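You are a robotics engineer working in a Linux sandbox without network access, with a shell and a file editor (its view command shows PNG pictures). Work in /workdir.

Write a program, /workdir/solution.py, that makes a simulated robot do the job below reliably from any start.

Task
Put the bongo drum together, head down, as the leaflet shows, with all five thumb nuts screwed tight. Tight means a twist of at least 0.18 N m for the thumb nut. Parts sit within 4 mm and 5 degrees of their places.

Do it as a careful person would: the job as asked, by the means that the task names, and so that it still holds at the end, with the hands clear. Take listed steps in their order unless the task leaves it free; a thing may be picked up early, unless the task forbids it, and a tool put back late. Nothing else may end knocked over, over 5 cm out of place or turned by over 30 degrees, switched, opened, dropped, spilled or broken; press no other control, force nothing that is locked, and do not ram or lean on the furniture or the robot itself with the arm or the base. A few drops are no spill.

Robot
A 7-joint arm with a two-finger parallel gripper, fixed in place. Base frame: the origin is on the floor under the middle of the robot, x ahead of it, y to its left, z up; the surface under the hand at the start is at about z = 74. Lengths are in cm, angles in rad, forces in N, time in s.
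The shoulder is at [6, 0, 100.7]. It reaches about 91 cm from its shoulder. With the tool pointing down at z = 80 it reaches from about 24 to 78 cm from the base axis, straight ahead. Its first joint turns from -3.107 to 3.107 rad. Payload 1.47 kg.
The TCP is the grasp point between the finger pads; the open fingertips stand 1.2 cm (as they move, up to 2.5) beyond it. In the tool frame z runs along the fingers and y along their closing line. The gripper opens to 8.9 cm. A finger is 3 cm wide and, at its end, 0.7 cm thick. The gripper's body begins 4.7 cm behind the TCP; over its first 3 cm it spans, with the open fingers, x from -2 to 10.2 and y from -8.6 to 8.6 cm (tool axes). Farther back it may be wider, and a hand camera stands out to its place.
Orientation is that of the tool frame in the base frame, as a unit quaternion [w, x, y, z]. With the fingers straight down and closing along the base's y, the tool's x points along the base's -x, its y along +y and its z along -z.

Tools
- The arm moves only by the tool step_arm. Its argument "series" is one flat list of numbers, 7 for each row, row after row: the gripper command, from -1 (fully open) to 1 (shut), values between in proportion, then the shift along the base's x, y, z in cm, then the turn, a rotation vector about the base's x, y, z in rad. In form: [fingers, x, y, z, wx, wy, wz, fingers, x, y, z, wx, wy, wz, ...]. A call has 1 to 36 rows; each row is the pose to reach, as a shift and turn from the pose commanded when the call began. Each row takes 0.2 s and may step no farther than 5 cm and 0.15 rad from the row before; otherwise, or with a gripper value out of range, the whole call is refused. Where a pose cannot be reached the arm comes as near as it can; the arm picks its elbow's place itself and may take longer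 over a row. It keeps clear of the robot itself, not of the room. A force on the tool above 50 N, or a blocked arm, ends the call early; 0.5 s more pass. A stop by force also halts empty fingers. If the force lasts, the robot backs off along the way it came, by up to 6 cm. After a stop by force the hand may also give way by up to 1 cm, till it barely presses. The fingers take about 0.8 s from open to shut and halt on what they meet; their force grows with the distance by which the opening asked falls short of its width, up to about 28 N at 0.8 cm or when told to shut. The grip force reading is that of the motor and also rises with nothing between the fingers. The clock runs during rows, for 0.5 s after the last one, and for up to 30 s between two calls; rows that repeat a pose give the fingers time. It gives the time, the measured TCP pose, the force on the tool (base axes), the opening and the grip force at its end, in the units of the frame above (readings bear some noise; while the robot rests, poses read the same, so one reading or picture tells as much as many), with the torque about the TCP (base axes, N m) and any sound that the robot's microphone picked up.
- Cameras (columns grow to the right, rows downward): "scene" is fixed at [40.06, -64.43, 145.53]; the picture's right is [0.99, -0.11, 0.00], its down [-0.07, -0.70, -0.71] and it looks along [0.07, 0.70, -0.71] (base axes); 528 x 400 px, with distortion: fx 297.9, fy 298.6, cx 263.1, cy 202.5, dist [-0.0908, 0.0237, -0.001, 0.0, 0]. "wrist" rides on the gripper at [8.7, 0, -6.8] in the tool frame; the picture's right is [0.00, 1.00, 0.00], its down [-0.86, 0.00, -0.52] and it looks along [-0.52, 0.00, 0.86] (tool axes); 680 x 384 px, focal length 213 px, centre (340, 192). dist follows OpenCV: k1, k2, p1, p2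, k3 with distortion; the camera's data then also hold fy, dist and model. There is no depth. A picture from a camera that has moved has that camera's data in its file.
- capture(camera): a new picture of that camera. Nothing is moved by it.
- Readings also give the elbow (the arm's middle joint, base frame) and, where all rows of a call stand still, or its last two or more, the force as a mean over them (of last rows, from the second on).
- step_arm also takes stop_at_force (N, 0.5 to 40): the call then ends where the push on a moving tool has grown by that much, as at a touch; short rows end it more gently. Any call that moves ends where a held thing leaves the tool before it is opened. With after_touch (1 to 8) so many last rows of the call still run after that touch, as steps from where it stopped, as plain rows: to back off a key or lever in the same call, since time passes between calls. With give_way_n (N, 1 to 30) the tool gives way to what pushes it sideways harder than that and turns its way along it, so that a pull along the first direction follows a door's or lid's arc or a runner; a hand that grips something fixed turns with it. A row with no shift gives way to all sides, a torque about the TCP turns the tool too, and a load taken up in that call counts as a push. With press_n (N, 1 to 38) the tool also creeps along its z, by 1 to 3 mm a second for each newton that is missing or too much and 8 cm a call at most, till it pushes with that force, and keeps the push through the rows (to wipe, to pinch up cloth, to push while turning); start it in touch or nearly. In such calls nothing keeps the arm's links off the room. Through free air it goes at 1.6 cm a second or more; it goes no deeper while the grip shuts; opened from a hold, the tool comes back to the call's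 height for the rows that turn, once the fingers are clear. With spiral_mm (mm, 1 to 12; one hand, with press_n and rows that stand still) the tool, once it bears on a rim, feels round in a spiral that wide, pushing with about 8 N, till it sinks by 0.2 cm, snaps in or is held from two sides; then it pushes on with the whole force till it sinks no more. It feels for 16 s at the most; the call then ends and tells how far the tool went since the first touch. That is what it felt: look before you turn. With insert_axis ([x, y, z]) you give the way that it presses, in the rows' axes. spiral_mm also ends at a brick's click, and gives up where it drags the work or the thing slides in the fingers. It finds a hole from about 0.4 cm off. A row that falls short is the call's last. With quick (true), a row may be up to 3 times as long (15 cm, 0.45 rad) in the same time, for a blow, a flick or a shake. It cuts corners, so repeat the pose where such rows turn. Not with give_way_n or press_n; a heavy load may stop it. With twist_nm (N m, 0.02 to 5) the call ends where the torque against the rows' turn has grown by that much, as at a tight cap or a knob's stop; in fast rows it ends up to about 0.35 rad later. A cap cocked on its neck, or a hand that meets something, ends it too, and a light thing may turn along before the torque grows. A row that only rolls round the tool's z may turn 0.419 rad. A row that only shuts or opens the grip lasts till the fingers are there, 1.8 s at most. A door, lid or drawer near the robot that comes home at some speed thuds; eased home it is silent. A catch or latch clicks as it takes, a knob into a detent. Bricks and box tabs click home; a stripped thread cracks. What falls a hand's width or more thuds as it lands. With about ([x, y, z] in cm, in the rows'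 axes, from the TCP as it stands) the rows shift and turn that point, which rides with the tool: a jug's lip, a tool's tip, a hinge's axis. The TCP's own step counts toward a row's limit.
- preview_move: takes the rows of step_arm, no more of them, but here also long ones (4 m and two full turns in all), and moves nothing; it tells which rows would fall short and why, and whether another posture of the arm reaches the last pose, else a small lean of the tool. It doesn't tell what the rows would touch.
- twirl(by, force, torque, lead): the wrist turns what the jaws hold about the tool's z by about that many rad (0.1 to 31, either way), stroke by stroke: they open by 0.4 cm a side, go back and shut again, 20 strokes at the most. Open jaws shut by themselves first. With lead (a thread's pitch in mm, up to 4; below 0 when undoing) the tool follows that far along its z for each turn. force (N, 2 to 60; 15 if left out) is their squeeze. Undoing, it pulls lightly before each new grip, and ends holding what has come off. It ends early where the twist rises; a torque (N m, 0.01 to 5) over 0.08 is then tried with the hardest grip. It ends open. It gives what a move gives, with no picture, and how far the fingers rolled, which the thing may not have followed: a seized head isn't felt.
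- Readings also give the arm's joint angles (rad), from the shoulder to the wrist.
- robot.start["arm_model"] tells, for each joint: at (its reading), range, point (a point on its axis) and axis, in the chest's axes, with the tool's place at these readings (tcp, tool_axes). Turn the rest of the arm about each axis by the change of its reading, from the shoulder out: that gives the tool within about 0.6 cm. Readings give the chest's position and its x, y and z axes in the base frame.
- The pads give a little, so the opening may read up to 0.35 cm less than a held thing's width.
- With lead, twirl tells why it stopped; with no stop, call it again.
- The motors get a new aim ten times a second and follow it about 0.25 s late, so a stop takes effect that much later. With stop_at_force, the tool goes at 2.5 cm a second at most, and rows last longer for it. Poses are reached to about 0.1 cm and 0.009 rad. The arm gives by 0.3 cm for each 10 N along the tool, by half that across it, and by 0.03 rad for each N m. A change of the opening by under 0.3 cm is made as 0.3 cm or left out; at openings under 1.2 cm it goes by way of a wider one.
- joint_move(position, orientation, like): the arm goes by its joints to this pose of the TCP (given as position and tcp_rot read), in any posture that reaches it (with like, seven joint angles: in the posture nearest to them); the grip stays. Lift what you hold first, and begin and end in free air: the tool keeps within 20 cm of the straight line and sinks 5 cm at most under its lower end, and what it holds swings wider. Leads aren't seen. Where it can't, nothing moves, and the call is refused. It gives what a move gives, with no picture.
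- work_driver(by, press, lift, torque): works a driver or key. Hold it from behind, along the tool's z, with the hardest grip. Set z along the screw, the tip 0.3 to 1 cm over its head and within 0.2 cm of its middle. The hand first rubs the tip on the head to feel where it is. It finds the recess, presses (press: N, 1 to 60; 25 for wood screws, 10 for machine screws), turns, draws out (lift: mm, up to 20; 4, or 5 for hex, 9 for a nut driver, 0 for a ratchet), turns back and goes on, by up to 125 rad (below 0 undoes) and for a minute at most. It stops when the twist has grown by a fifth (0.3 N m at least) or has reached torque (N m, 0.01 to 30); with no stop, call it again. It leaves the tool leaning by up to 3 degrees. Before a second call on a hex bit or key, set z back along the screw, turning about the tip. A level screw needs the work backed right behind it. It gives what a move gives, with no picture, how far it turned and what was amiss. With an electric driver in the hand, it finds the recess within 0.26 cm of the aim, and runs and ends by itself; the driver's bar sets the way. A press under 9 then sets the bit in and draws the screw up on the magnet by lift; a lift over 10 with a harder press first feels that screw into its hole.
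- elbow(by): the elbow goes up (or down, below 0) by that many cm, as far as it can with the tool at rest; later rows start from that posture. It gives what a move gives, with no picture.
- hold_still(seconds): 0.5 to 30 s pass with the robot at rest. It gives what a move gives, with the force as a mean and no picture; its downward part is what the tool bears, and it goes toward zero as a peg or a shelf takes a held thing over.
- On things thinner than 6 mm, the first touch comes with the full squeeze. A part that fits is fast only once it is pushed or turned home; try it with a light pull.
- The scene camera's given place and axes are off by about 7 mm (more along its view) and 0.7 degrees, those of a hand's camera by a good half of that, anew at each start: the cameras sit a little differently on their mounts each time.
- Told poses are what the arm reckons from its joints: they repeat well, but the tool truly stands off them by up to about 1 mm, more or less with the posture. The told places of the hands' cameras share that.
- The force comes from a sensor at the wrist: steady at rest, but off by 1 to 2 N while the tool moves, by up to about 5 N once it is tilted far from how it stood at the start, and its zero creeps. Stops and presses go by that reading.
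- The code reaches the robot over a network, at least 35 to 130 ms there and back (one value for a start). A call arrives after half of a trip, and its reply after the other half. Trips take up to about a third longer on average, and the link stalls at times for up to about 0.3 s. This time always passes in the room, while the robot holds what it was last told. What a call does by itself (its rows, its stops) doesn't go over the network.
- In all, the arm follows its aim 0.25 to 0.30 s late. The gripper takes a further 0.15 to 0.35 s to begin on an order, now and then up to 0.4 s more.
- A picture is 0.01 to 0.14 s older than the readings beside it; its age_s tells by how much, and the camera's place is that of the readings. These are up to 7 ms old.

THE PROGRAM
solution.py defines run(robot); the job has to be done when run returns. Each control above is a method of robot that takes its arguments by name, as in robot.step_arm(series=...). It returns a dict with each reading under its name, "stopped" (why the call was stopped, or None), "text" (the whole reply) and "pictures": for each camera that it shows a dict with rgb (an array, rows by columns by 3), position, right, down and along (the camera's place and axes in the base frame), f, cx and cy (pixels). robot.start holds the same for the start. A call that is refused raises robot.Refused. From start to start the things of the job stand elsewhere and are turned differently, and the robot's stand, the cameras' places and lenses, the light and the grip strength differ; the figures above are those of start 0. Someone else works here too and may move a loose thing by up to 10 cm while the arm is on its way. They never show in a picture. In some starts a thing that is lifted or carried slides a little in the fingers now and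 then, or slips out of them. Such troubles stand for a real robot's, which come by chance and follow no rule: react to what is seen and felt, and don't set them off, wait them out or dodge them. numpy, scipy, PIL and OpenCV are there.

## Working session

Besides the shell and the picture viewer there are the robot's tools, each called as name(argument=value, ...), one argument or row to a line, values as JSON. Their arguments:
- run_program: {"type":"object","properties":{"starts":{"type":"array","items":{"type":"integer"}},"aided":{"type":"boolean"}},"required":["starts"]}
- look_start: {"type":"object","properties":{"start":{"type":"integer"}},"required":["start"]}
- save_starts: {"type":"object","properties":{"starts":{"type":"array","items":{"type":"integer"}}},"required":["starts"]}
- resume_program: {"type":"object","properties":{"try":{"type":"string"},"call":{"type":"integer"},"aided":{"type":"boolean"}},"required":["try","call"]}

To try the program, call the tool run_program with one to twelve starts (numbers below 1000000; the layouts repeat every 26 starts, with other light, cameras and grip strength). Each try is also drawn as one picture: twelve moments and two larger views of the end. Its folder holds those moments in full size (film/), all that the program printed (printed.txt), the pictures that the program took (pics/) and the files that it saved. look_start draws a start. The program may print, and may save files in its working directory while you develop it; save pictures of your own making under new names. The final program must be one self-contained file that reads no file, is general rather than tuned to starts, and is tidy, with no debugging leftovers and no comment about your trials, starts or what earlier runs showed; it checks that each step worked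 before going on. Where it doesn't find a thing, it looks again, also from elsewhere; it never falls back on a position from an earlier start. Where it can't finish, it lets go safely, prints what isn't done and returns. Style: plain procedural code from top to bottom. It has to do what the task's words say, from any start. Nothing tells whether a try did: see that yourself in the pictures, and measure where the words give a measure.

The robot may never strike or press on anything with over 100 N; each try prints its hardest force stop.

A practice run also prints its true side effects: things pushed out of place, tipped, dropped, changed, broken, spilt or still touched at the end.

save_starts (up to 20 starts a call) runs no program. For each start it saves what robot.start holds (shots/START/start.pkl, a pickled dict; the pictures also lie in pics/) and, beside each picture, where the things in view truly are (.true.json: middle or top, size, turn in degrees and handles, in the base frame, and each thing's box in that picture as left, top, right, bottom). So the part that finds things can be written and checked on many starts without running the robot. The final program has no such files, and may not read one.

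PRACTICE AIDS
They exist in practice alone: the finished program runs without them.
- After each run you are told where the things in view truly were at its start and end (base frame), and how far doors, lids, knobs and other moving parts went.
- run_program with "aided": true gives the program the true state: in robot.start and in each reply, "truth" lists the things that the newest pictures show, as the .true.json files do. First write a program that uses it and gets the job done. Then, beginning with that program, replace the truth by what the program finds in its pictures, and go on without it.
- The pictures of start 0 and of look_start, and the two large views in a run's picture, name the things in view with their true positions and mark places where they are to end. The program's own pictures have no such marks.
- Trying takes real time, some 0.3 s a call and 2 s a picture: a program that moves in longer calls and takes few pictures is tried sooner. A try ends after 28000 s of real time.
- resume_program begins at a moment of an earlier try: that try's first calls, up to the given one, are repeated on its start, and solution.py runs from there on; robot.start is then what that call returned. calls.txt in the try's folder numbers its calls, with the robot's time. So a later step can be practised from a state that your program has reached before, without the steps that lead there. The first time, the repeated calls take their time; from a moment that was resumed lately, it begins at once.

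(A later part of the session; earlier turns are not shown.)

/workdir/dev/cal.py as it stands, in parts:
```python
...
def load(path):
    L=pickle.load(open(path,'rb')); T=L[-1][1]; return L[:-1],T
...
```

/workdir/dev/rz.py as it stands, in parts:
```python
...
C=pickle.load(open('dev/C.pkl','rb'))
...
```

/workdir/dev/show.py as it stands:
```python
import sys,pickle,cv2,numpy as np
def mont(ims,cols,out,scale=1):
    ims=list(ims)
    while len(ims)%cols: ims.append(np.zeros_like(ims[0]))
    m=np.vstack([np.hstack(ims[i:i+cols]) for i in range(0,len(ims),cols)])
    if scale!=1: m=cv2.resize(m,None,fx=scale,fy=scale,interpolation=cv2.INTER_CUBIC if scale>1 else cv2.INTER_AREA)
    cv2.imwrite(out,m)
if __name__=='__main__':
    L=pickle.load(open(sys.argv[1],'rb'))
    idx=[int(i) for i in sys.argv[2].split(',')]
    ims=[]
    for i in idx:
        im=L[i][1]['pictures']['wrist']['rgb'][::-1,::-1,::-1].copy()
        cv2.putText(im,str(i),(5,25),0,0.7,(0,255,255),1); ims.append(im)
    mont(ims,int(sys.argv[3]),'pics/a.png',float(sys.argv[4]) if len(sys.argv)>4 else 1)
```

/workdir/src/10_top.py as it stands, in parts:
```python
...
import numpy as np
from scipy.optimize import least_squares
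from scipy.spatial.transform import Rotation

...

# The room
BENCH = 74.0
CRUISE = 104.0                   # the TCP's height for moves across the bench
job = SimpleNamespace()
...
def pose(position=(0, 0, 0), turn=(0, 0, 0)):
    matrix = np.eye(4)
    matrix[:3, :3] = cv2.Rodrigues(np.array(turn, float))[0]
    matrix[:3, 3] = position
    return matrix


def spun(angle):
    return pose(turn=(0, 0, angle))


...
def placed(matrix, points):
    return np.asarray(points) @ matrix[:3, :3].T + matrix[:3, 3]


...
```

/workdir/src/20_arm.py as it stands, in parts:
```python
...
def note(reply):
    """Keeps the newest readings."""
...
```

View /workdir/pics/a.png

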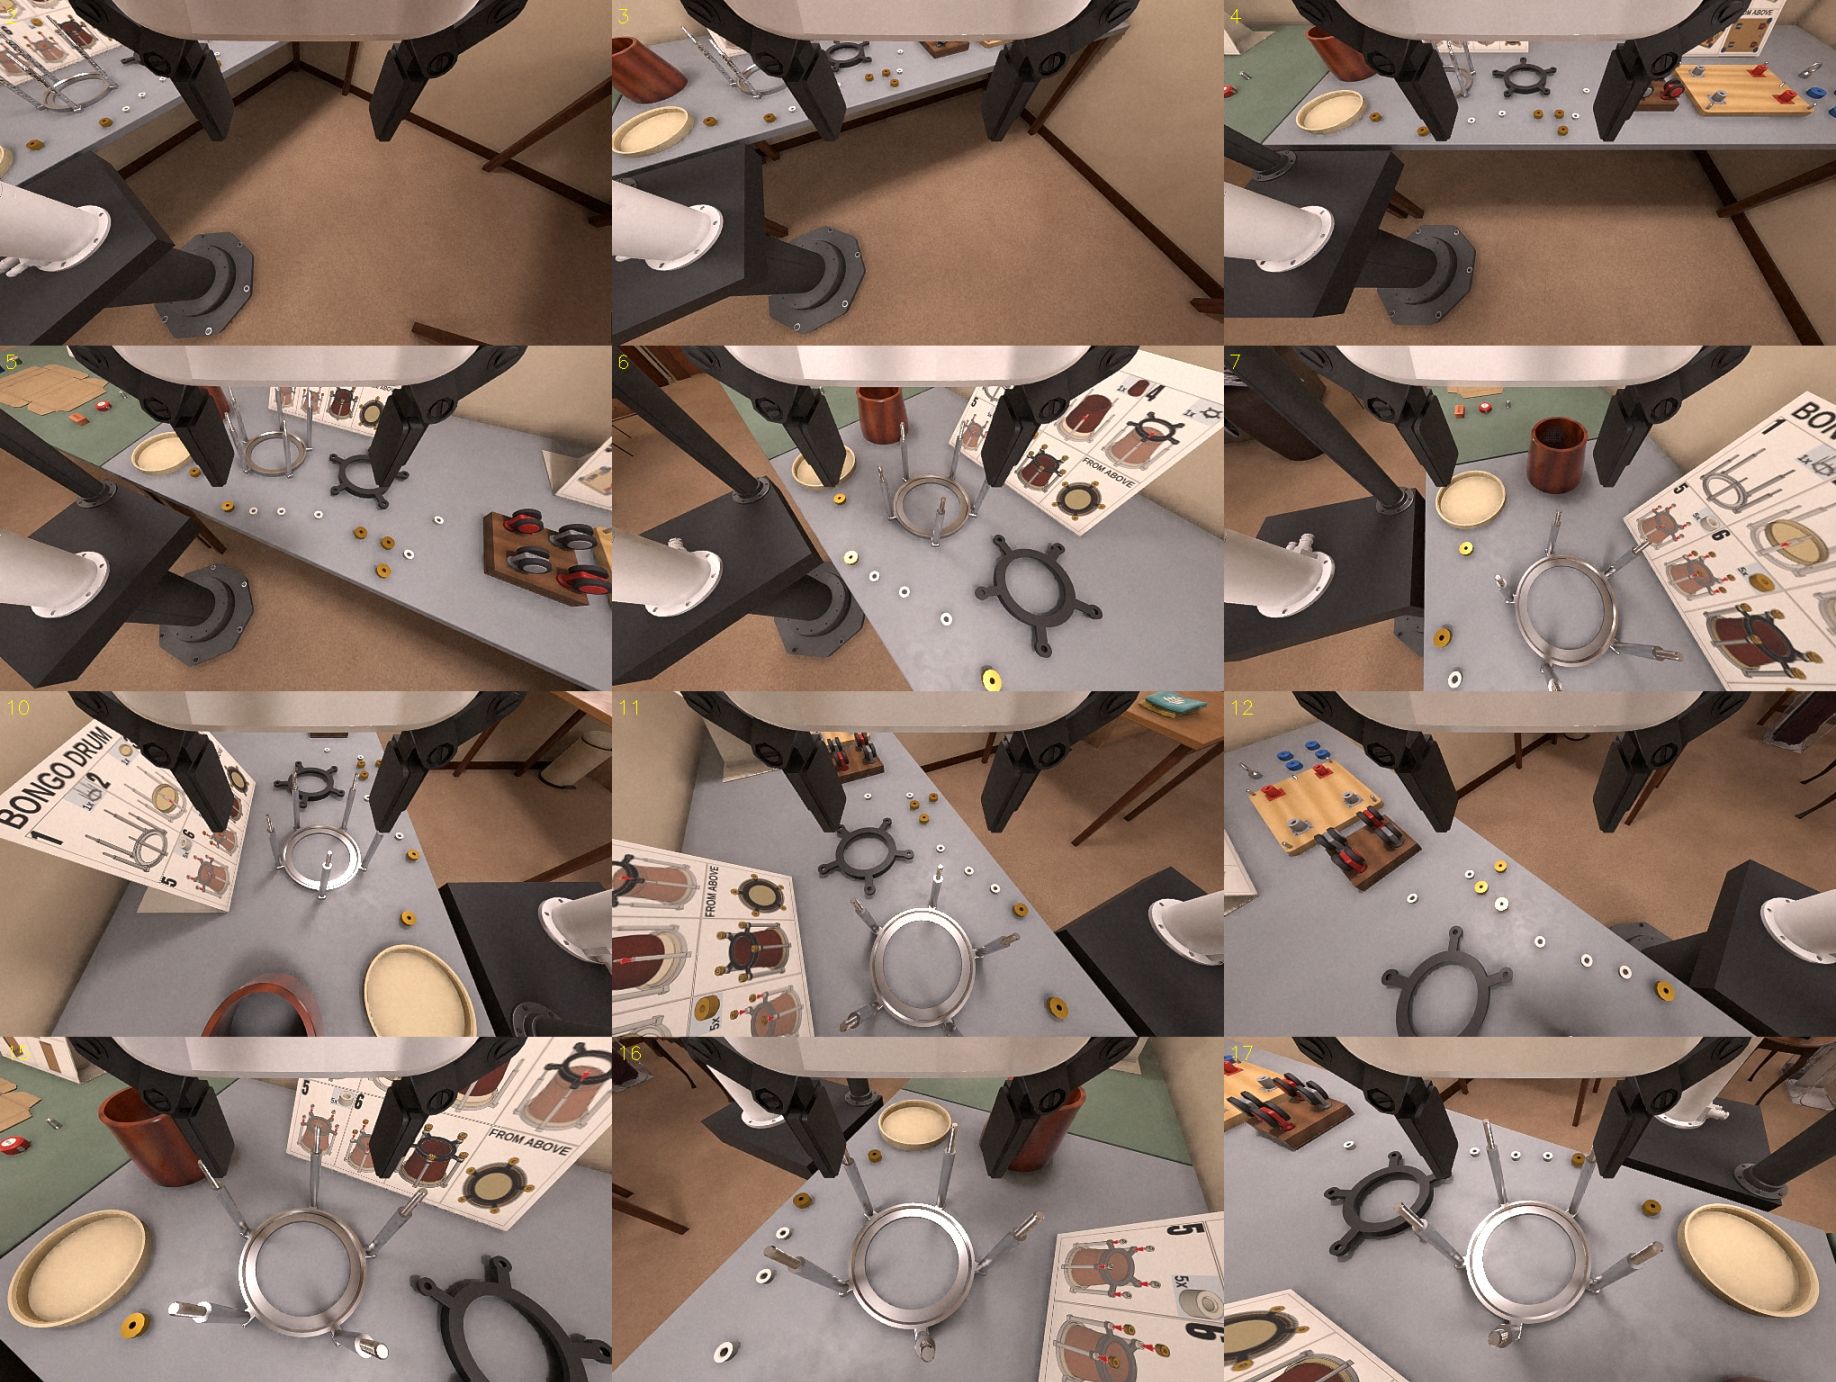

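View /workdir/start0/pics/000_scene.png

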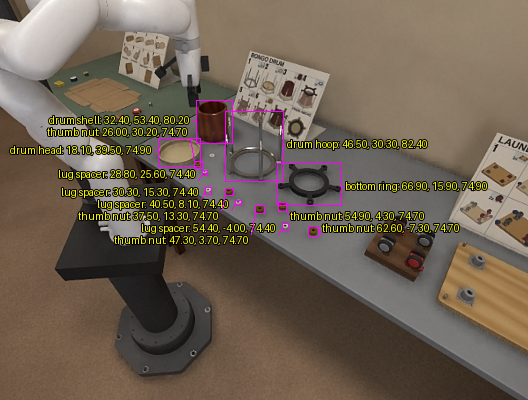

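```bash
cd /workdir && cat dev/meas2.py dev/rz.py dev/hand.py dev/close.py; python -c "
import pickle
L=pickle.load(open('runs/009_start5/log.pkl','rb'))
p=L[3][1]['pictures']['wrist']; print({k:v for k,v in p.items() if k!='rgb'}); print({k:v for k,v in L[3][1]['state'].items() if k not in ('truth','text')})
print(L[-1][1]['drum hoop'],L[-1][1]['bottom ring'],L[-1][1]['plain castor'])
import cv2,numpy,scipy;print(cv2.__version__,numpy.__version__,scipy.__version__)
import numpy as np
print(pickle.load(open('dev/C.pkl','rb')))
"; python dev/show.py runs/010_start4/log.pkl 0,1,2,3,4,5,6,7,8 3 0.95
```

```text
import sys; sys.path.insert(0,'dev')
from cal import *
from show import mont
L=pickle.load(open('runs/010_start4/log.pkl','rb')); L0,T=load('runs/007_start4/log.pkl')
c,n,e,x=calib(L0+L,T); print(c,n,e)
def grid(im,half,res,step,txt):
    im=(255*(im/255.)**0.7).astype(np.uint8); n=im.shape[0]/2-0.5
    for i in np.arange(-12,12.01,step):
        for j in np.arange(-12,12.01,step):
            cv2.circle(im,(int(round(n+i/res)),int(round(n+j/res))),1,(0,0,255) if abs(i)<1e-6 or abs(j)<1e-6 else (0,255,0),-1)
    cv2.putText(im,txt,(5,18),0,0.55,(0,255,255),1); return im
def H(i,ctr,z,half,step=0.5):
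    res=half/200; return grid(rect(L[i][1]['pictures']['wrist'],ctr,z,half,res,c)[:400,:400],half,res,step,f'{i} H {ctr} z{z} g{step}')
def V(i,ctr,half,step=0.5):
    pic=L[i][1]['pictures']['wrist']; res=half/200; d=np.array(ctr)-cam(pic,c)[0]; d[2]=0; d/=np.linalg.norm(d); s=np.cross(d,[0,0,1])
    A,B=np.meshgrid(np.arange(400)*res-half,np.arange(400)*res-half); uv=proj(pic,np.array(ctr)+A[...,None]*s-B[...,None]*[0,0,1],c).astype(np.float32)
    return grid(cv2.remap(pic['rgb'][:,:,::-1],uv[...,0],uv[...,1],cv2.INTER_CUBIC),half,res,step,f'{i} V {ctr} g{step}')
mont([V(0,(39.2,-12,89),2.5),V(1,(39.2,-12,89),2.5),H(2,(39.2,-12),90.8,2.5),H(0,(39.2,-12),90.8,2.5),
      V(7,(52.9,19.5,80),9,1),H(8,(52.9,19.5),86.5,8,1),H(6,(28.7,8),75.9,2.5),H(6,(35.7,15.1),75.9,2.5),
      H(9,(50.4,-34.8),75.8,2.5),H(10,(34.1,-30.2),75.5,2),H(11,(33,-38.3),74.9,2),V(3,(47,-21.4,75),3)],4,'pics/a.png',1.15)
import sys; sys.path.insert(0,'dev')
from cal import *
from show import mont
from scipy.optimize import minimize
C=pickle.load(open('dev/C.pkl','rb'))
def prep(L):
    V=[]
    for n,r in L:
        p=r['pictures']['wrist']; g=cv2.GaussianBlur(p['rgb'].astype(np.float32),(0,0),0.6)
        V.append((p,cv2.Scharr(g,-1,1,0)/32,cv2.Scharr(g,-1,0,1)/32))
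    return V
A=np.linspace(0,2*np.pi,120,endpoint=False); U=np.stack([np.cos(A),np.sin(A),0*A],1); Tn=np.stack([-np.sin(A),np.cos(A),0*A],1)
def score(V,c,ctr,rs,z):
    tot=0;cnt=0
    P=np.array([ctr[0],ctr[1],z])+np.asarray(rs)[:,None,None]*U
    for p,gx,gy in V:
        u=proj(p,P,c); t=proj(p,P+0.01*Tn,c)-u; t/=np.linalg.norm(t,axis=-1,keepdims=True)
        ok=(u[...,0]>2)&(u[...,0]<677)&(u[...,1]>2)&(u[...,1]<235); u=u.astype(np.float32)
        g=np.linalg.norm(cv2.remap(gx,u[...,0],u[...,1],1)*t[...,1:]-cv2.remap(gy,u[...,0],u[...,1],1)*t[...,:1],axis=-1)
        tot=tot+(np.sqrt(g)*ok).sum(1); cnt=cnt+ok.sum(1)
    return tot/np.maximum(cnt,1)
def near(V,ctr,d): return [v for v in V if np.linalg.norm(v[0]['position']-ctr)<d and (ctr-v[0]['position'])@v[0]['along']>5]
if __name__=='__main__':
  out=[]
  for name,zs,rs,ref in [('drum hoop',(73.6,76),(6.5,10),[(7.15,74.3)]),('drum head',(73.6,76.6),(6.5,10),None),('drum shell',(85,87.4),(4.5,8),None),('drum shell',(73.6,76),(5,8.5),None),('bottom ring',(73.6,76.4),(4.5,8),[(7.15,75.8),(5.35,75.8)])]:
    Z=np.arange(zs[0],zs[1],0.05); Rr=np.arange(*rs,0.025); M=0
    for d in ['runs/009_start7','runs/009_start8','runs/009_start13','runs/009_start19','runs/007_start4']:
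        L,T=load(d+'/log.pkl'); c=C[d]; ctr=np.array(T[name][0]['centre']); V=near(prep(L),ctr,52)
        if ref:
            a=np.radians(T[name][0]['yaw']+90); f=lambda x:-sum(score(V,c,x,[r],z)[0] for r,z in ref)
            x0=min([ctr[:2]+s*0.95*np.array([np.cos(a),np.sin(a)])+[i,j] for s in(-1,1) for i in (-.15,0,.15) for j in (-.15,0,.15)],key=f)
            x=minimize(f,x0,method='Nelder-Mead',options=dict(initial_simplex=[x0,x0+[.1,0],x0+[0,.1]])).x; print(name,x,ctr,np.linalg.norm(x-ctr[:2])); ctr=x
        M=M+np.array([score(V,c,ctr,Rr,z) for z in Z])
    from scipy.ndimage import maximum_filter
    pk=np.argwhere((M==maximum_filter(M,7))&(M>M.min()+0.3*np.ptp(M))); print(name,[(round(Rr[j],2),round(Z[i]-74,2),round(M[i,j]/5,1)) for i,j in pk])
    im=cv2.applyColorMap(((M-M.min())/np.ptp(M)*255).astype(np.uint8)[::-1],cv2.COLORMAP_JET); im=cv2.resize(im,(560,300)); cv2.putText(im,f'{name} r{rs} z{zs}',(5,15),0,0.5,(255,255,255),1); out.append(im)
  mont(out,3,'pics/a.png')
import sys; sys.path.insert(0,'dev')
from geo import *
from show import mont
L=pickle.load(open('runs/006_start10/log.pkl','rb'))
ims=[]
for i,(n,r) in enumerate(L):
    p=r['pictures']['scene']; st=r['state']; w,x,y,z=st['tcp_rot']; T=Rot.from_quat([x,y,z,w]).as_matrix(); P=np.array(st['position'])
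    ax=T[:,1] if i%2==0 else T[:,0]
    res=0.035; a=np.arange(-12,12,res); b=np.arange(-20,4,res); A,B=np.meshgrid(a,b)
    W=P+A[...,None]*ax+B[...,None]*T[:,2]
    Rc=np.array([p['right'],p['down'],p['along']]); K=np.array([[p['f'],0,p['cx']],[0,p['fy'],p['cy']],[0,0,1]])
    uv=cv2.projectPoints((W.reshape(-1,3)-p['position'])@Rc.T,np.zeros(3),np.zeros(3),K,p['dist'])[0].reshape(*A.shape,2).astype(np.float32)
    im=cv2.remap(p['rgb'][:,:,::-1],uv[...,0],uv[...,1],cv2.INTER_CUBIC); im=(255*(im/255.)**0.6).astype(np.uint8)
    for u in range(-12,12):
        for v in range(-20,4): cv2.circle(im,(int((u+12)/res),int((v+20)/res)),2 if u%5==0 and v%5==0 else 0,(0,0,255) if u==0 and v==0 else (0,255,0),-1)
    ims.append(im)
mont(ims,2,'pics/a.png')
import pickle
def run(robot):
    job.robot=robot; job.grip=-1.0; note(robot.start); LOG=[]
    def v(name,cam,facing,lean):
        t=hand_down((0,0,0),np.radians(facing),lean); t[:3,3]=np.array(cam)-t[:3,:3]@[8.7,0,-6.8]
        try:
            up=shifted(t,z=104-t[2,3]); swing_to(up); r=move(t,stop_at_force=8)
            r=robot.capture(camera='wrist'); r['state']=job.reply; LOG.append((name,r)); print(name,job.tool[:3,3],job.reply['stopped'])
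            move(up)
        except (Trouble,robot.Refused) as e: print('FAIL',name,e)
    v('stud',(38.5,-18,96),90,-0.35)
    v('stud',(34,-14,95.5),40,-0.5)
    v('stud',(39,-8,99),-90,0)
    v('hoop',(44,-38,82),75,-0.5)
    v('hoop',(43,-13,102),50,0.0)
    v('head',(34,-1,82),110,-0.3)
    v('head',(28,8,85),90,0)
    v('shell',(46,46,83),-75,-0.6)
    v('shell',(53,13,97),90,0)
    v('ring',(50,-52,82.5),100,-0.3)
    v('ring',(57,-39,85),120,0)
    v('nut',(34,-33,83.5),90,0)
    v('nut',(33,-42,83.5),90,0)
    pickle.dump(LOG,open('log.pkl','wb'))
{'position': array([ 43.97, -27.21, 112.78]), 'right': array([-0.9077,  0.4197,  0.0017]), 'down': array([0.3607, 0.778 , 0.5144]), 'along': array([ 0.2146,  0.4676, -0.8575]), 'f': 213.0, 'cx': 340.0, 'cy': 192.0, 'age_s': 0.018}
{'stopped': None, 't': 12.0, 'position': [47.7, -19.38, 106.0], 'tcp_rot': [-0.002, -0.54, 0.842, 0.0], 'wrist_force': [0.4, -1.2, -0.1], 'ft_torque': [0.17, 0.03, 0.01], 'gripper_width': 8.89, 'grip_force': 0.0, 'joint angles': [-0.457, -0.065, 0.023, 1.847, -0.002, 1.363, 1.569], 'elbow': [9.0, -1.39, 130.3], 'chest position': [0.01, 0.01, 100.7], 'chest axes': [[1.0, 0.0001, -0.0001], [-0.0001, 1.0, 0.0], [0.0001, 0.0, 1.0]], 'pictures': {}}
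[{'name': 'drum hoop', 'centre': [23.4, 50.7, 82.4], 'size': [22.1, 21.0, 16.8], 'yaw': 16.0, 'tilt': 0, 'foot_top_z': [74.0, 90.8]}] [{'name': 'bottom ring', 'centre': [50.7, 52.9, 74.9], 'size': [22.1, 21.2, 1.8], 'yaw': 5.0, 'tilt': 0, 'foot_top_z': [74.0, 75.8]}] [{'name': 'plain castor', 'centre': [84.5, 39.5, 78.2], 'size': [4.1, 3.7, 7.0], 'yaw': 0.0, 'tilt': 0, 'foot_top_z': [74.7, 81.7]}]
4.12.0 2.3.5 1.16.1
{'runs/009_start24': array([ 4.32624653e-01, -1.20978876e-01, -3.61012185e-01, -3.29099010e-03,
       -6.16229450e-03,  2.66298408e-03,  2.31379196e-08]), 'runs/009_start5': array([-4.46224811e-01,  7.24545083e-02, -9.35981597e-01, -5.89495399e-03,
        4.27178516e-03, -2.05578072e-03,  3.05538793e-12]), 'runs/009_start7': array([ 5.11376921e-01,  4.73780893e-01, -1.02461358e-01,  3.07169965e-03,
        4.07368132e-04, -5.43130603e-03,  1.38178103e-08]), 'runs/009_start8': array([ 3.56123409e-02, -5.90593523e-02, -2.07072505e-01,  5.93457593e-03,
        1.14179714e-02, -1.50259932e-03,  3.67117948e-09]), 'runs/009_start13': array([ 8.54979071e-01,  3.37836411e-01, -2.22387242e-01, -8.90046380e-04,
       -2.63978472e-03,  2.45402105e-03, -1.07956601e-07]), 'runs/009_start19': array([-2.28228002e-01, -1.90390088e-01, -3.17925209e-01,  1.34647439e-03,
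        4.64100145e-03,  5.91422776e-03,  7.46870854e-09]), 'runs/007_start0': array([-2.35826507e-01,  2.11095288e-01,  2.78651290e-02, -7.57658841e-03,
        6.87897572e-03,  2.74654070e-03, -3.32559926e-07]), 'runs/007_start4': array([-1.67360157e-01,  1.34605709e-01, -2.29260276e-01, -2.72643708e-03,
        9.48645662e-03, -2.65372845e-03, -5.25249546e-08])}
```

View /workdir/pics/a.png

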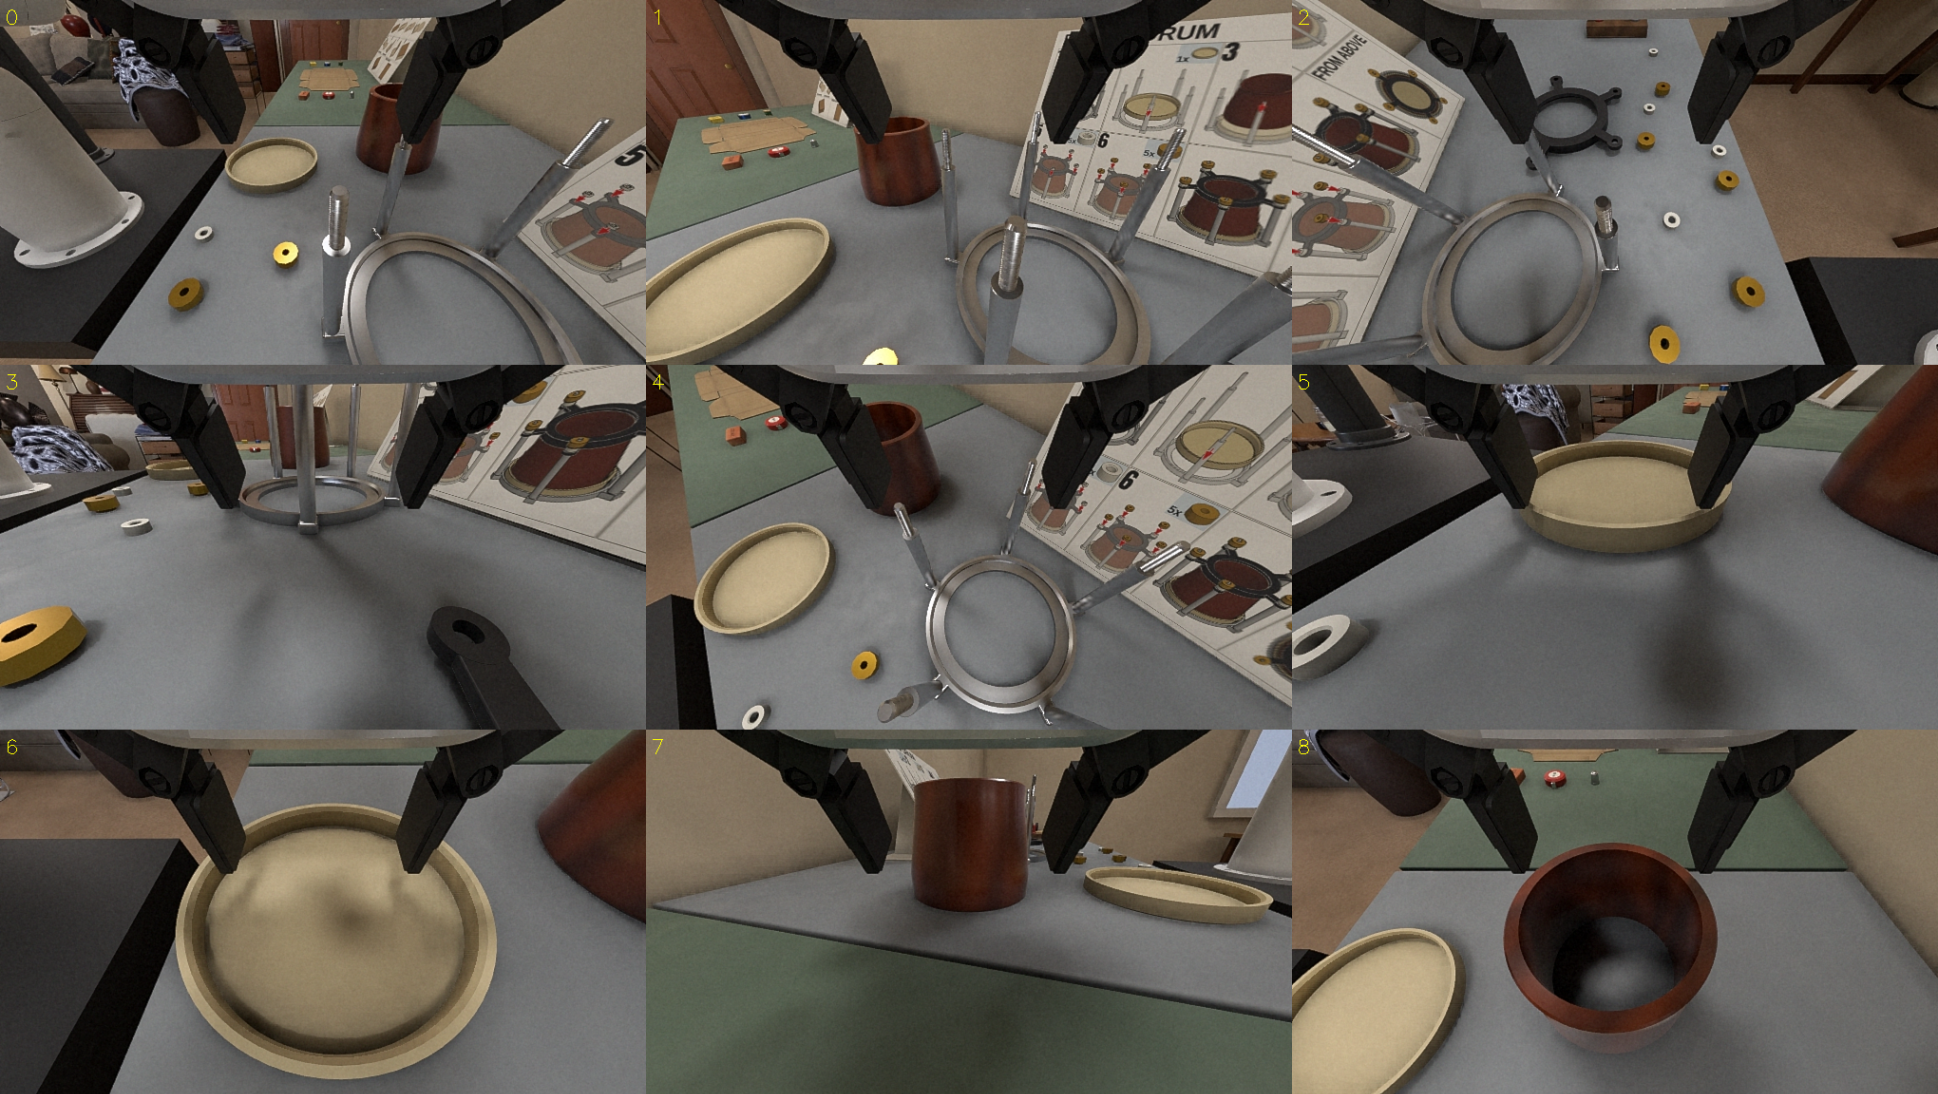

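```bash
cd /workdir && cat > src/30_shapes.py <<'EOF'

# ---------------------------------------------------------------- shapes

def rim(radius, z, side=0, at=(0, 0), arc=np.pi, middle=0.0):
    """Points of a level circular edge: place, direction, side it is seen from, bulge."""
    count = int(6 + arc * (6 + 3 * radius))
    angles = middle + arc * (2 * np.arange(count) + 1 - count) / count
    out = np.c_[np.cos(angles), np.sin(angles), np.zeros(count)]
    seen_from = side * out if side else np.tile((0, 0, 1), (count, 1))
    return np.c_[radius * out + (*at, z), np.cross((0, 0, 1), out), seen_from, np.zeros(count)]


def line(start, end, seen_from=(0, 0, 1), bulge=0.0, count=8):
    """Points of a straight edge; with a bulge, one outline of a rod round that line."""
    way = np.subtract(end, start) / np.linalg.norm(np.subtract(end, start))
    return np.c_[np.linspace(start, end, count), np.tile((*way, *seen_from, bulge), (count, 1))]


def fivefold(*edges):
    edges = np.vstack(edges)
    return np.vstack([np.c_[placed(spun(k * PITCH_ANGLE), edges[:, :9].reshape(-1, 3)).reshape(-1, 9),
                            edges[:, 9]] for k in range(5)])


def rod(radius, low, high):
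    return np.vstack([line((LUG_CIRCLE, 0, low), (LUG_CIRCLE, 0, high), bulge=bulge)
                      for bulge in (radius, -radius)])


NEAR, FAR = 1, -1
LUG = (LUG_CIRCLE, 0)
EDGES = {
    "hoop": np.vstack([rim(7.18, 0.55), rim(8.7, 1.2), rim(9.4, 1.3),
                       fivefold(rod(0.4, 13.8, 16.3), rod(0.72, 9.0, 13.0))]),
    "head": np.vstack([rim(8.5, 1.9), rim(8.5, 0, NEAR)]),
    "shell": np.vstack([rim(6.27, 12.5), rim(5.45, 12.5), rim(7.7, 0, NEAR)]),
    "ring": np.vstack([rim(5.45, 1.8), fivefold(
        rim(7.2, 1.8, arc=0.48, middle=np.pi / 5), rim(1.2, 1.8, at=LUG, arc=2.2),
        rim(0.49, 1.8, at=LUG), line((7.4, 0.7, 1.8), (9.2, 0.7, 1.8), count=4),
        line((7.4, -0.7, 1.8), (9.2, -0.7, 1.8), count=4))]),
    "spacer": np.vstack([rim(1.0, 0.9), rim(1.0, 0, NEAR), rim(0.5, 0.9)]),
    "nut": np.vstack([rim(1.38, 1.5), rim(1.38, 0, NEAR), rim(0.42, 1.5)]),
}


def fingertip(opening):
    """How far the fingertips stand beyond the TCP."""
    return np.sqrt(5.5 ** 2 - (opening / 2 - 0.9) ** 2) - 3.0


def hand_blocks(opening):
    """The hand as boxes in the tool frame: ((x, x), (y, y), (z, z))."""
    tip, blocks = fingertip(opening), list(HAND_BODY)
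    for side in (-1, 1):
        for thickness, back, front in FINGER:
            across = side * opening / 2, side * (opening / 2 + thickness)
            blocks.append(((-1.5, 1.5), across, (tip - back, tip - front)))
    return blocks


def block_points(block, spacing):
    """A grid of points on a box's faces."""
    ticks = [np.linspace(a, b, int(abs(b - a) / spacing) + 2) for a, b in block]
    grid = np.stack(np.meshgrid(*ticks), -1).reshape(-1, 3)
    return grid[np.any((grid == grid[0]) | (grid == grid[-1]), axis=1)]

EOF
cat > src/40_vision.py <<'EOF'

# ---------------------------------------------------------------- seeing

def make_view(picture):
    axes = np.transpose([picture["right"], picture["down"], picture["along"]])
    rgb = cv2.GaussianBlur(picture["rgb"].astype(np.float32), (0, 0), 0.6)
    view = SimpleNamespace(
        told=pose(picture["position"], Rotation.from_matrix(axes).as_rotvec()), rgb=rgb,
        f=picture["f"], middle=np.array([picture["cx"], picture["cy"]]),
        slope_x=cv2.Scharr(rgb, -1, 1, 0) / 32, slope_y=cv2.Scharr(rgb, -1, 0, 1) / 32,
        open=np.zeros(rgb.shape[:2], np.float32))
    view.open[3:-3, 3:-3] = 1
    for block in hand_blocks(job.width):
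        corners = placed(job.tool, block_points(block, 2.0))
        pixels, local = project(view, corners)
        if np.any(local[:, 2] > 1.5):
            hull = cv2.convexHull(pixels[local[:, 2] > 1.5].astype(np.int32))
            cv2.fillConvexPoly(view.open, hull, 0)
            cv2.polylines(view.open, [hull], True, 0, 5 if job.calibrated else 25)
    return view


def look():
    return make_view(job.robot.capture(camera="wrist")["pictures"]["wrist"])


def camera_of(view):
    return view.told @ job.mount


def project(view, points):
    """Pixels of points, and the points in the camera's frame."""
    local = placed(np.linalg.inv(camera_of(view)), points)
    pixels = view.middle + view.f * local[..., :2] / np.maximum(local[..., 2:], 0.05)
    return np.where(local[..., 2:] > 1, pixels, -99), local


def sample(image, pixels, method=cv2.INTER_LINEAR):
    grid = np.atleast_2d(pixels).astype(np.float32).reshape(len(pixels), -1, 2)
    return cv2.remap(image, grid, None, method).reshape(pixels.shape[:-1] + image.shape[2:])


def outline(view, edges, where):
    """The edge points that a view shows: their places, pixels and normals in the picture."""
    points = placed(where, edges[:, :3])
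    way, seen_from = edges[:, 3:6] @ where[:3, :3].T, edges[:, 6:9] @ where[:3, :3].T
    sight = camera_of(view)[:3, 3] - points
    sight /= np.linalg.norm(sight, axis=1, keepdims=True)
    aside = np.cross(way, sight)
    spread = np.linalg.norm(aside, axis=1) + 1e-9
    points = points + aside * (edges[:, 9] / spread)[:, None]
    pixels = project(view, points)[0]
    along = project(view, points + 0.01 * way)[0] - pixels
    normals = along[:, ::-1] * (1, -1) / (np.linalg.norm(along, axis=1, keepdims=True) + 1e-9)
    shown = (np.sum(sight * seen_from, 1) > 0.15) & (spread > 0.3) & (sample(view.open, pixels) > 0.99)
    return points[shown], pixels[shown], normals[shown]


def edge_strength(view, pixels, normals):
    """The picture's slope across and along the expected edges."""
    x, y = (sample(slope, pixels, cv2.INTER_CUBIC) for slope in (view.slope_x, view.slope_y))
    nx, ny = normals[..., :1], normals[..., 1:]
    return np.linalg.norm(x * nx + y * ny, axis=-1), np.linalg.norm(x * ny - y * nx, axis=-1)


def edge_offsets(view, pixels, normals, reach):
    """How far along its normal each pixel's edge lies, and how much it is to be trusted."""
    steps = np.arange(-reach - 0.5, reach + 0.6, 0.5)
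    across, along = edge_strength(view, pixels[:, None] + steps[:, None] * normals[:, None],
                                  normals[:, None])
    left, top, right = across[:, :-2], across[:, 1:-1], across[:, 2:]
    peaks = (top > left) & (top >= right) & (top > 1.5 * along[:, 1:-1])
    trust = peaks * top ** 2 / (top ** 2 + EDGE_NOISE ** 2)
    best = np.arange(len(pixels)), np.argmax(trust / (1 + (steps[1:-1] / reach) ** 2), axis=1)
    fraction = 0.25 * (left - right)[best] / np.minimum((left - 2 * top + right)[best], -1e-6)
    return steps[1:-1][best[1]] + np.clip(fraction, -0.25, 0.25), trust[best]


def agreement(edges, where, views):
    """How well the views' edges agree with a pose (up to 1), and on how many points."""
    total, count = 0.0, 0
    for view in views:
        _, pixels, normals = outline(view, edges, where)
        if len(pixels):
            across, along = edge_strength(view, pixels, normals)
            total += np.sum((across ** 2 - along ** 2) / (across ** 2 + along ** 2 + EDGE_NOISE ** 2))
            count += len(pixels)
    return total / (count + 5), count


def fit(parts, views, play, pivot=None, calibrate=False, reaches=(4, 3, 2, 1.5, 1.5)):
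    """Moves the parts' poses till their edges lie on those in the views.

    `play` says how far each may be off along and about the axes of `pivot`, or its own.
    With `calibrate`, the camera's place on its mount is fitted as well.
    """
    plays = np.r_[np.tile(play, len(parts)), np.repeat((1.0, 0.02), 3) * calibrate] + 1e-6
    moved = np.zeros(len(plays))
    for reach in reaches:
        normal, pull = np.diag(plays ** -2.0), -moved * plays ** -2.0
        frames = [part.pose if pivot is None else pivot for part in parts]
        for index, (part, frame) in enumerate(zip(parts, frames)):
            columns = np.r_[6 * index:6 * index + 6, -6:0]
            for view in views:
                points, pixels, normals = outline(view, part.edges, part.pose)
                if len(points) < 5:
                    continue
                offsets, trust = edge_offsets(view, pixels, normals, reach)
                local = project(view, points)[1]
                seen = np.c_[normals * view.f, -np.sum(normals * (pixels - view.middle), 1)]
                seen /= local[:, 2:]
                own = seen @ camera_of(view)[:3, :3].T @ frame[:3, :3]
                lever = placed(np.linalg.inv(frame), points)
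                slopes = np.c_[own, np.cross(lever, own), -seen, -np.cross(local, seen)]
                weights = trust / (1 + (offsets / (0.4 * reach)) ** 2)
                normal[np.ix_(columns, columns)] += slopes.T * weights @ slopes
                pull[columns] += slopes.T * weights @ offsets
        step = np.linalg.solve(normal, pull)
        moved += step
        for part, frame, change in zip(parts, frames, step.reshape(-1, 6)):
            part.pose = frame @ pose(change[:3], change[3:]) @ np.linalg.inv(frame) @ part.pose
        job.mount = job.mount @ pose(step[-6:-3], step[-3:])


def circle_votes(view, kind, centre, half, cell, floor):
    """A map round `centre` of how well the view shows a part's top circles there, 0 if unseen."""
    height, radii = CIRCLES[kind]
    border = int(max(radii) / cell) + 2
    ticks = cell * np.arange(-int(half / cell) - border, int(half / cell) + border + 1)
    x, y = np.meshgrid(centre[0] + ticks, centre[1] + ticks)
    pixels, local = project(view, np.dstack([x, y, np.full_like(x, floor + height)]))
    flat = sample(view.rgb, pixels)
    shown = cv2.erode(sample(view.open, pixels), None) * (local[..., 2] < SIGHT)
    along_x, along_y = cv2.Scharr(flat, -1, 1, 0) / 32, cv2.Scharr(flat, -1, 0, 1) / 32
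    xx, yy, xy = (np.sum(a * b, 2) for a, b in ((along_x, along_x), (along_y, along_y), (along_x, along_y)))
    scale = shown / (xx + yy + (EDGE_NOISE * cell * view.f / np.maximum(local[..., 2], 5)) ** 2)
    x, y = np.meshgrid(*[cell * np.arange(-border, border + 1)] * 2)
    rings = sum(np.exp(-0.5 * ((np.hypot(x, y) - radius) / (0.6 * cell)) ** 2) for radius in radii)
    rings, angles = rings / rings.sum(), 2 * np.arctan2(y, x)
    votes = (cv2.filter2D(scale * (xx - yy), -1, rings * np.cos(angles))
             + cv2.filter2D(scale * 2 * xy, -1, rings * np.sin(angles)))
    share = cv2.filter2D(shown, -1, rings)
    return (votes / np.maximum(share, 0.7))[border:-border, border:-border]

EOF
python - <<'EOF'
import re
s=open('/workdir/src/10_top.py').read()
s=s.replace("from scipy.optimize import least_squares\n","")
s=s.replace('''
# The room''','''FINGER = ((0.8, 0.5, 0), (1.35, 3.5, 0.5), (2.4, 4.8, 3.5), (3.7, 9.0, 4.8))   # thickness, back, front
HAND_BODY = (((-2.0, 2.8), (-5, 5), (-9, -4.7)), ((-3.6, 3.6), (-5, 5), (-15, -9)),
             ((-5.3, -3.6), (-1.5, 1.5), (-11.6, -8.3)), ((7.4, 10.3), (-1.2, 1.2), (-9.7, -6.7)),
             ((3.6, 5.8), (-0.5, 0.5), (-12.5, -10)), ((5.8, 7.4), (-0.5, 0.5), (-11, -8.8)))

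# The parts
LUG_CIRCLE = 10.37
PITCH_ANGLE = 2 * np.pi / 5
CIRCLES = {"hoop": (0.9, (7.18, 8.7, 9.4)), "head": (1.9, (8.5,)), "shell": (12.5, (5.45, 6.27)),
           "ring": (1.8, (5.45, 7.2)), "spacer": (0.9, (0.5, 1.0)), "nut": (1.5, (0.42, 1.38))}

# The camera
EDGE_NOISE = 4.0                 # grey levels per pixel
SIGHT = 55.0                     # how far off a part can be made out

# The room''',1)
open('/workdir/src/10_top.py','w').write(s)
EOF
cat > dev/lib.py <<'EOF'
import glob,pickle,sys,time
sys.path.insert(0,'/workdir/dev')
exec(''.join(open(f).read() for f in sorted(glob.glob('/workdir/src/*.py'))))
from show import mont
np.set_printoptions(suppress=True,linewidth=200,precision=3)
RUNS=['runs/009_start%d'%s for s in (24,5,7,8,13,19)]+['runs/007_start0','runs/007_start4']
NAME={'hoop':'drum hoop','head':'drum head','shell':'drum shell','ring':'bottom ring','spacer':'lug spacer','nut':'thumb nut'}
def load(d,mount=None):
    L=pickle.load(open(d+'/log.pkl','rb')); T=L.pop()[1] if L[-1][0]=='truth' else None
    job.mount=np.eye(4) if mount is None else mount; job.calibrated=mount is not None; V=[]
    for n,r in L:
        note(r['state']); v=make_view(r['pictures']['wrist']); v.name=n; v.tool=job.tool; v.raw=r['pictures']['wrist']['rgb']; V.append(v)
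    return V,T
def draw(v,parts,scale=3,box=None,mask=False):
    im=cv2.resize(v.raw[:,:,::-1],None,fx=scale,fy=scale,interpolation=cv2.INTER_CUBIC); im=(255*(im/255.)**0.75).astype(np.uint8)
    allp=[]
    for p in parts:
        px=outline(v,p.edges,p.pose)[1]; allp.append(px)
        for u in px: cv2.circle(im,tuple(((u+0.5)*scale-0.5).round().astype(int)),1 if scale>2 else 0,(0,255,0),-1)
    if mask:
        m=cv2.resize(v.open,None,fx=scale,fy=scale); im[(m>0.2)&(m<0.8)]=(0,0,255)
    if box:
        allp=np.vstack(allp); c=(allp.min(0)+allp.max(0))/2*scale if len(allp) else np.array([340,192])*scale
        im=cv2.getRectSubPix(im,box,(float(round(c[0])),float(round(c[1]))))
    return im[::-1,::-1].copy()
EOF
cat > dev/t1.py <<'EOF'
from lib import *
C=pickle.load(open('dev/C.pkl','rb'))
from scipy.ndimage import maximum_filter
for d in RUNS:
    V,T=load(d); print(d); t0=time.time()
    for kind in CIRCLES:
        cell=0.25 if kind not in('spacer','nut') else 0.125; tr=np.array([t['centre'][:2] for t in T[NAME[kind]]]); good=[];bad=[]
        for v in V[:15]:
            c=camera_of(v); ctr=c[:3,3]+c[:3,2]*20; half=45
            m=circle_votes(v,kind,ctr,half,cell,BENCH)
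            for i,j in np.argwhere((m==maximum_filter(m,15))&(m>0.25)):
                xy=ctr[:2]+np.array([j,i])*cell-half
                (good if np.linalg.norm(tr-xy,axis=1).min()<2.5 else bad).append(m[i,j])
        print('  ',kind,len(good),np.percentile(good,[0,25,50,100]) if good else None,'bad',len(bad),np.sort(bad)[::-1][:6])
    print(time.time()-t0)
EOF
python dev/t1.py
```

```text
runs/009_start24
   hoop 4 [0.587 0.592 0.625 0.686] bad 13 [0.738 0.643 0.467 0.347 0.285 0.283]
   head 3 [0.308 0.581 0.854 0.924] bad 89 [0.711 0.705 0.674 0.666 0.647 0.512]
   shell 3 [0.335 0.526 0.718 0.807] bad 58 [0.801 0.685 0.608 0.545 0.511 0.493]
   ring 5 [0.46  0.527 0.6   0.67 ] bad 40 [0.597 0.512 0.509 0.45  0.425 0.42 ]
   spacer 29 [0.263 0.947 0.964 0.979] bad 604 [0.876 0.857 0.854 0.826 0.813 0.81 ]
   nut 25 [0.793 0.867 0.925 0.976] bad 417 [0.681 0.677 0.675 0.673 0.671 0.667]
10.834659576416016
runs/009_start5
   hoop 6 [0.257 0.433 0.606 0.681] bad 22 [0.751 0.736 0.726 0.707 0.573 0.493]
   head 4 [0.825 0.852 0.868 0.912] bad 129 [0.838 0.782 0.771 0.717 0.715 0.704]
   shell 5 [0.396 0.415 0.723 0.788] bad 90 [0.815 0.795 0.77  0.767 0.733 0.732]
   ring 4 [0.581 0.608 0.629 0.659] bad 54 [0.658 0.641 0.635 0.616 0.531 0.508]
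   spacer 21 [0.347 0.942 0.951 0.973] bad 784 [0.878 0.873 0.872 0.87  0.861 0.859]
   nut 33 [0.259 0.835 0.899 0.954] bad 554 [0.788 0.731 0.722 0.691 0.677 0.66 ]
10.261390686035156
runs/009_start7
   hoop 6 [0.277 0.509 0.566 0.74 ] bad 22 [0.737 0.627 0.55  0.539 0.334 0.299]
   head 2 [0.821 0.841 0.86  0.899] bad 137 [0.802 0.71  0.706 0.703 0.656 0.638]
   shell 3 [0.681 0.713 0.745 0.768] bad 84 [0.801 0.68  0.656 0.62  0.562 0.535]
   ring 5 [0.534 0.558 0.642 0.675] bad 65 [0.619 0.565 0.535 0.516 0.509 0.499]
   spacer 25 [0.275 0.936 0.961 0.983] bad 689 [0.881 0.859 0.846 0.846 0.844 0.839]
   nut 26 [0.309 0.669 0.912 0.983] bad 437 [0.873 0.864 0.856 0.852 0.828 0.763]
10.0343918800354
runs/009_start8
   hoop 5 [0.372 0.379 0.537 0.615] bad 13 [0.737 0.719 0.527 0.508 0.417 0.304]
   head 3 [0.668 0.787 0.906 0.942] bad 84 [0.78  0.649 0.625 0.625 0.519 0.515]
   shell 3 [0.729 0.73  0.73  0.783] bad 66 [0.813 0.768 0.767 0.505 0.481 0.475]
   ring 4 [0.358 0.431 0.56  0.673] bad 43 [0.604 0.58  0.521 0.504 0.463 0.454]
   spacer 22 [0.537 0.969 0.974 0.985] bad 645 [0.872 0.857 0.846 0.845 0.841 0.837]
   nut 26 [0.282 0.823 0.917 0.978] bad 474 [0.777 0.745 0.744 0.742 0.72  0.716]
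9.339806079864502
runs/009_start13
   hoop 6 [0.373 0.408 0.508 0.612] bad 15 [0.75  0.708 0.701 0.594 0.548 0.517]
   head 4 [0.638 0.821 0.905 0.942] bad 114 [0.785 0.711 0.621 0.611 0.555 0.524]
   shell 4 [0.519 0.586 0.664 0.817] bad 93 [0.818 0.783 0.76  0.748 0.743 0.644]
   ring 4 [0.326 0.442 0.55  0.636] bad 50 [0.643 0.599 0.59  0.538 0.52  0.501]
   spacer 22 [0.33  0.903 0.939 0.984] bad 694 [0.885 0.881 0.869 0.823 0.823 0.817]
   nut 22 [0.293 0.79  0.868 0.985] bad 497 [0.839 0.819 0.81  0.787 0.78  0.73 ]
8.769302368164062
runs/009_start19
   hoop 4 [0.507 0.519 0.541 0.661] bad 18 [0.731 0.69  0.688 0.666 0.597 0.536]
   head 6 [0.723 0.848 0.93  0.94 ] bad 89 [0.712 0.704 0.678 0.649 0.624 0.577]
   shell 5 [0.659 0.717 0.738 0.784] bad 68 [0.809 0.761 0.726 0.722 0.713 0.617]
   ring 3 [0.514 0.531 0.547 0.659] bad 55 [0.589 0.587 0.585 0.56  0.552 0.552]
   spacer 24 [0.374 0.939 0.969 0.985] bad 603 [0.884 0.868 0.846 0.83  0.82  0.805]
   nut 28 [0.389 0.813 0.905 0.982] bad 403 [0.802 0.8   0.774 0.749 0.746 0.703]
8.961933612823486
runs/007_start0
   hoop 8 [0.261 0.493 0.618 0.693] bad 31 [0.702 0.684 0.681 0.665 0.631 0.569]
   head 10 [0.311 0.658 0.719 0.945] bad 134 [0.896 0.746 0.73  0.702 0.7   0.671]
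   shell 8 [0.52  0.622 0.699 0.743] bad 70 [0.756 0.744 0.739 0.711 0.696 0.605]
   ring 5 [0.387 0.416 0.564 0.615] bad 65 [0.623 0.576 0.573 0.571 0.562 0.552]
   spacer 48 [0.262 0.846 0.945 0.977] bad 859 [0.864 0.852 0.845 0.84  0.838 0.836]
   nut 34 [0.459 0.829 0.918 0.98 ] bad 564 [0.837 0.811 0.804 0.804 0.789 0.776]
9.183505296707153
runs/007_start4
   hoop 9 [0.288 0.408 0.669 0.73 ] bad 27 [0.792 0.785 0.784 0.77  0.766 0.743]
   head 9 [0.674 0.85  0.929 0.94 ] bad 147 [0.78  0.779 0.749 0.737 0.726 0.715]
   shell 7 [0.365 0.572 0.76  0.841] bad 65 [0.824 0.816 0.808 0.793 0.77  0.716]
   ring 6 [0.382 0.486 0.566 0.67 ] bad 67 [0.623 0.608 0.604 0.586 0.576 0.57 ]
   spacer 46 [0.251 0.943 0.961 0.983] bad 950 [0.838 0.83  0.829 0.823 0.82  0.819]
   nut 50 [0.312 0.829 0.887 0.973] bad 650 [0.818 0.721 0.713 0.693 0.689 0.684]
9.608550310134888
```

```bash
cd /workdir && cat > dev/t2.py <<'EOF'
from lib import *
from scipy.ndimage import maximum_filter
BODY={'hoop':(5.5,0,12.5),'head':(5,.2,11),'shell':(5.85,12.5,10.5),'ring':(6.3,1.8,9.5),'spacer':(.75,.9,1.9),'nut':(.9,1.5,2.5)}
def col(v,xy,r,z):
    px=project(v,rim(r,z+BENCH,at=xy)[:,:3])[0]; ok=sample(v.open,px)>0.99
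    return np.median(sample(v.rgb,px)[ok],0)+5 if ok.sum()>3 else np.ones(3)*np.nan
D={k:[] for k in CIRCLES}
for n,d in enumerate(RUNS):
    V,T=load(d)
    for kind in CIRCLES:
        cell=0.25 if kind not in('spacer','nut') else 0.125; tr=np.array([t['centre'][:2] for t in T[NAME[kind]]])
        for iv,v in enumerate(V):
            c=camera_of(v); ctr=c[:3,3]+c[:3,2]*20; half=45
            m=circle_votes(v,kind,ctr,half,cell,BENCH)
            for i,j in np.argwhere((m==maximum_filter(m,15))&(m>0.45)):
                xy=ctr[:2]+np.array([j,i])*cell-half; r,z,r2=BODY[kind]
                a=col(v,xy,r,z); b=col(v,xy,r2,0); q=np.log(a/b)
                D[kind].append([np.linalg.norm(tr-xy,axis=1).min()<(2.5 if cell>.2 else 1.5),m[i,j],q[1],q[0]-q[1],q[1]-q[2],np.log(b[0]/b[1]),np.log(b[1]/b[2]),b[1],n,iv,*xy])
pickle.dump(D,open('dev/D.pkl','wb'))
EOF
cat > dev/t3.py <<'EOF'
import pickle,numpy as np,cv2,sys
sys.path.insert(0,'dev'); from show import mont
D=pickle.load(open('dev/D.pkl','rb')); ims=[]
def sc(A,i,j,xr,yr,t):
    im=np.full((300,300,3),255,np.uint8)
    for g in np.arange(-3,3,0.25):
        x=int((g-xr[0])/(xr[1]-xr[0])*300); y=int(300-(g-yr[0])/(yr[1]-yr[0])*300); c=(0,0,0) if g==0 else (215,215,215)
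        cv2.line(im,(x,0),(x,300),c); cv2.line(im,(0,y),(300,y),c)
    for good in (0,1):
        for a in A[(A[:,0]==good)&np.isfinite(A).all(1)]:
            cv2.circle(im,(int((a[i]-xr[0])/(xr[1]-xr[0])*300),int(300-(a[j]-yr[0])/(yr[1]-yr[0])*300)),2 if good or a[1]>.7 else 1,(0,170,0) if good else (0,0,255),-1)
    cv2.rectangle(im,(0,0),(299,299),(0,0,0));cv2.putText(im,t,(3,12),0,0.45,(255,0,0),1); return im
for (i,j,xr,yr,t) in [(2,4,(-1.6,1.2),(-.4,1.6),'lum/GB'),(3,4,(-.4,1.2),(-.4,1.6),'RG/GB'),(5,6,(-.3,.5),(-.3,.5),'surround')]:
    for k in D: ims.append(sc(np.array(D[k],float),i,j,xr,yr,k+' '+t))
mont(ims,6,'pics/a.png')
EOF
python dev/t2.py && python dev/t3.py
```

```text
(no output)
```

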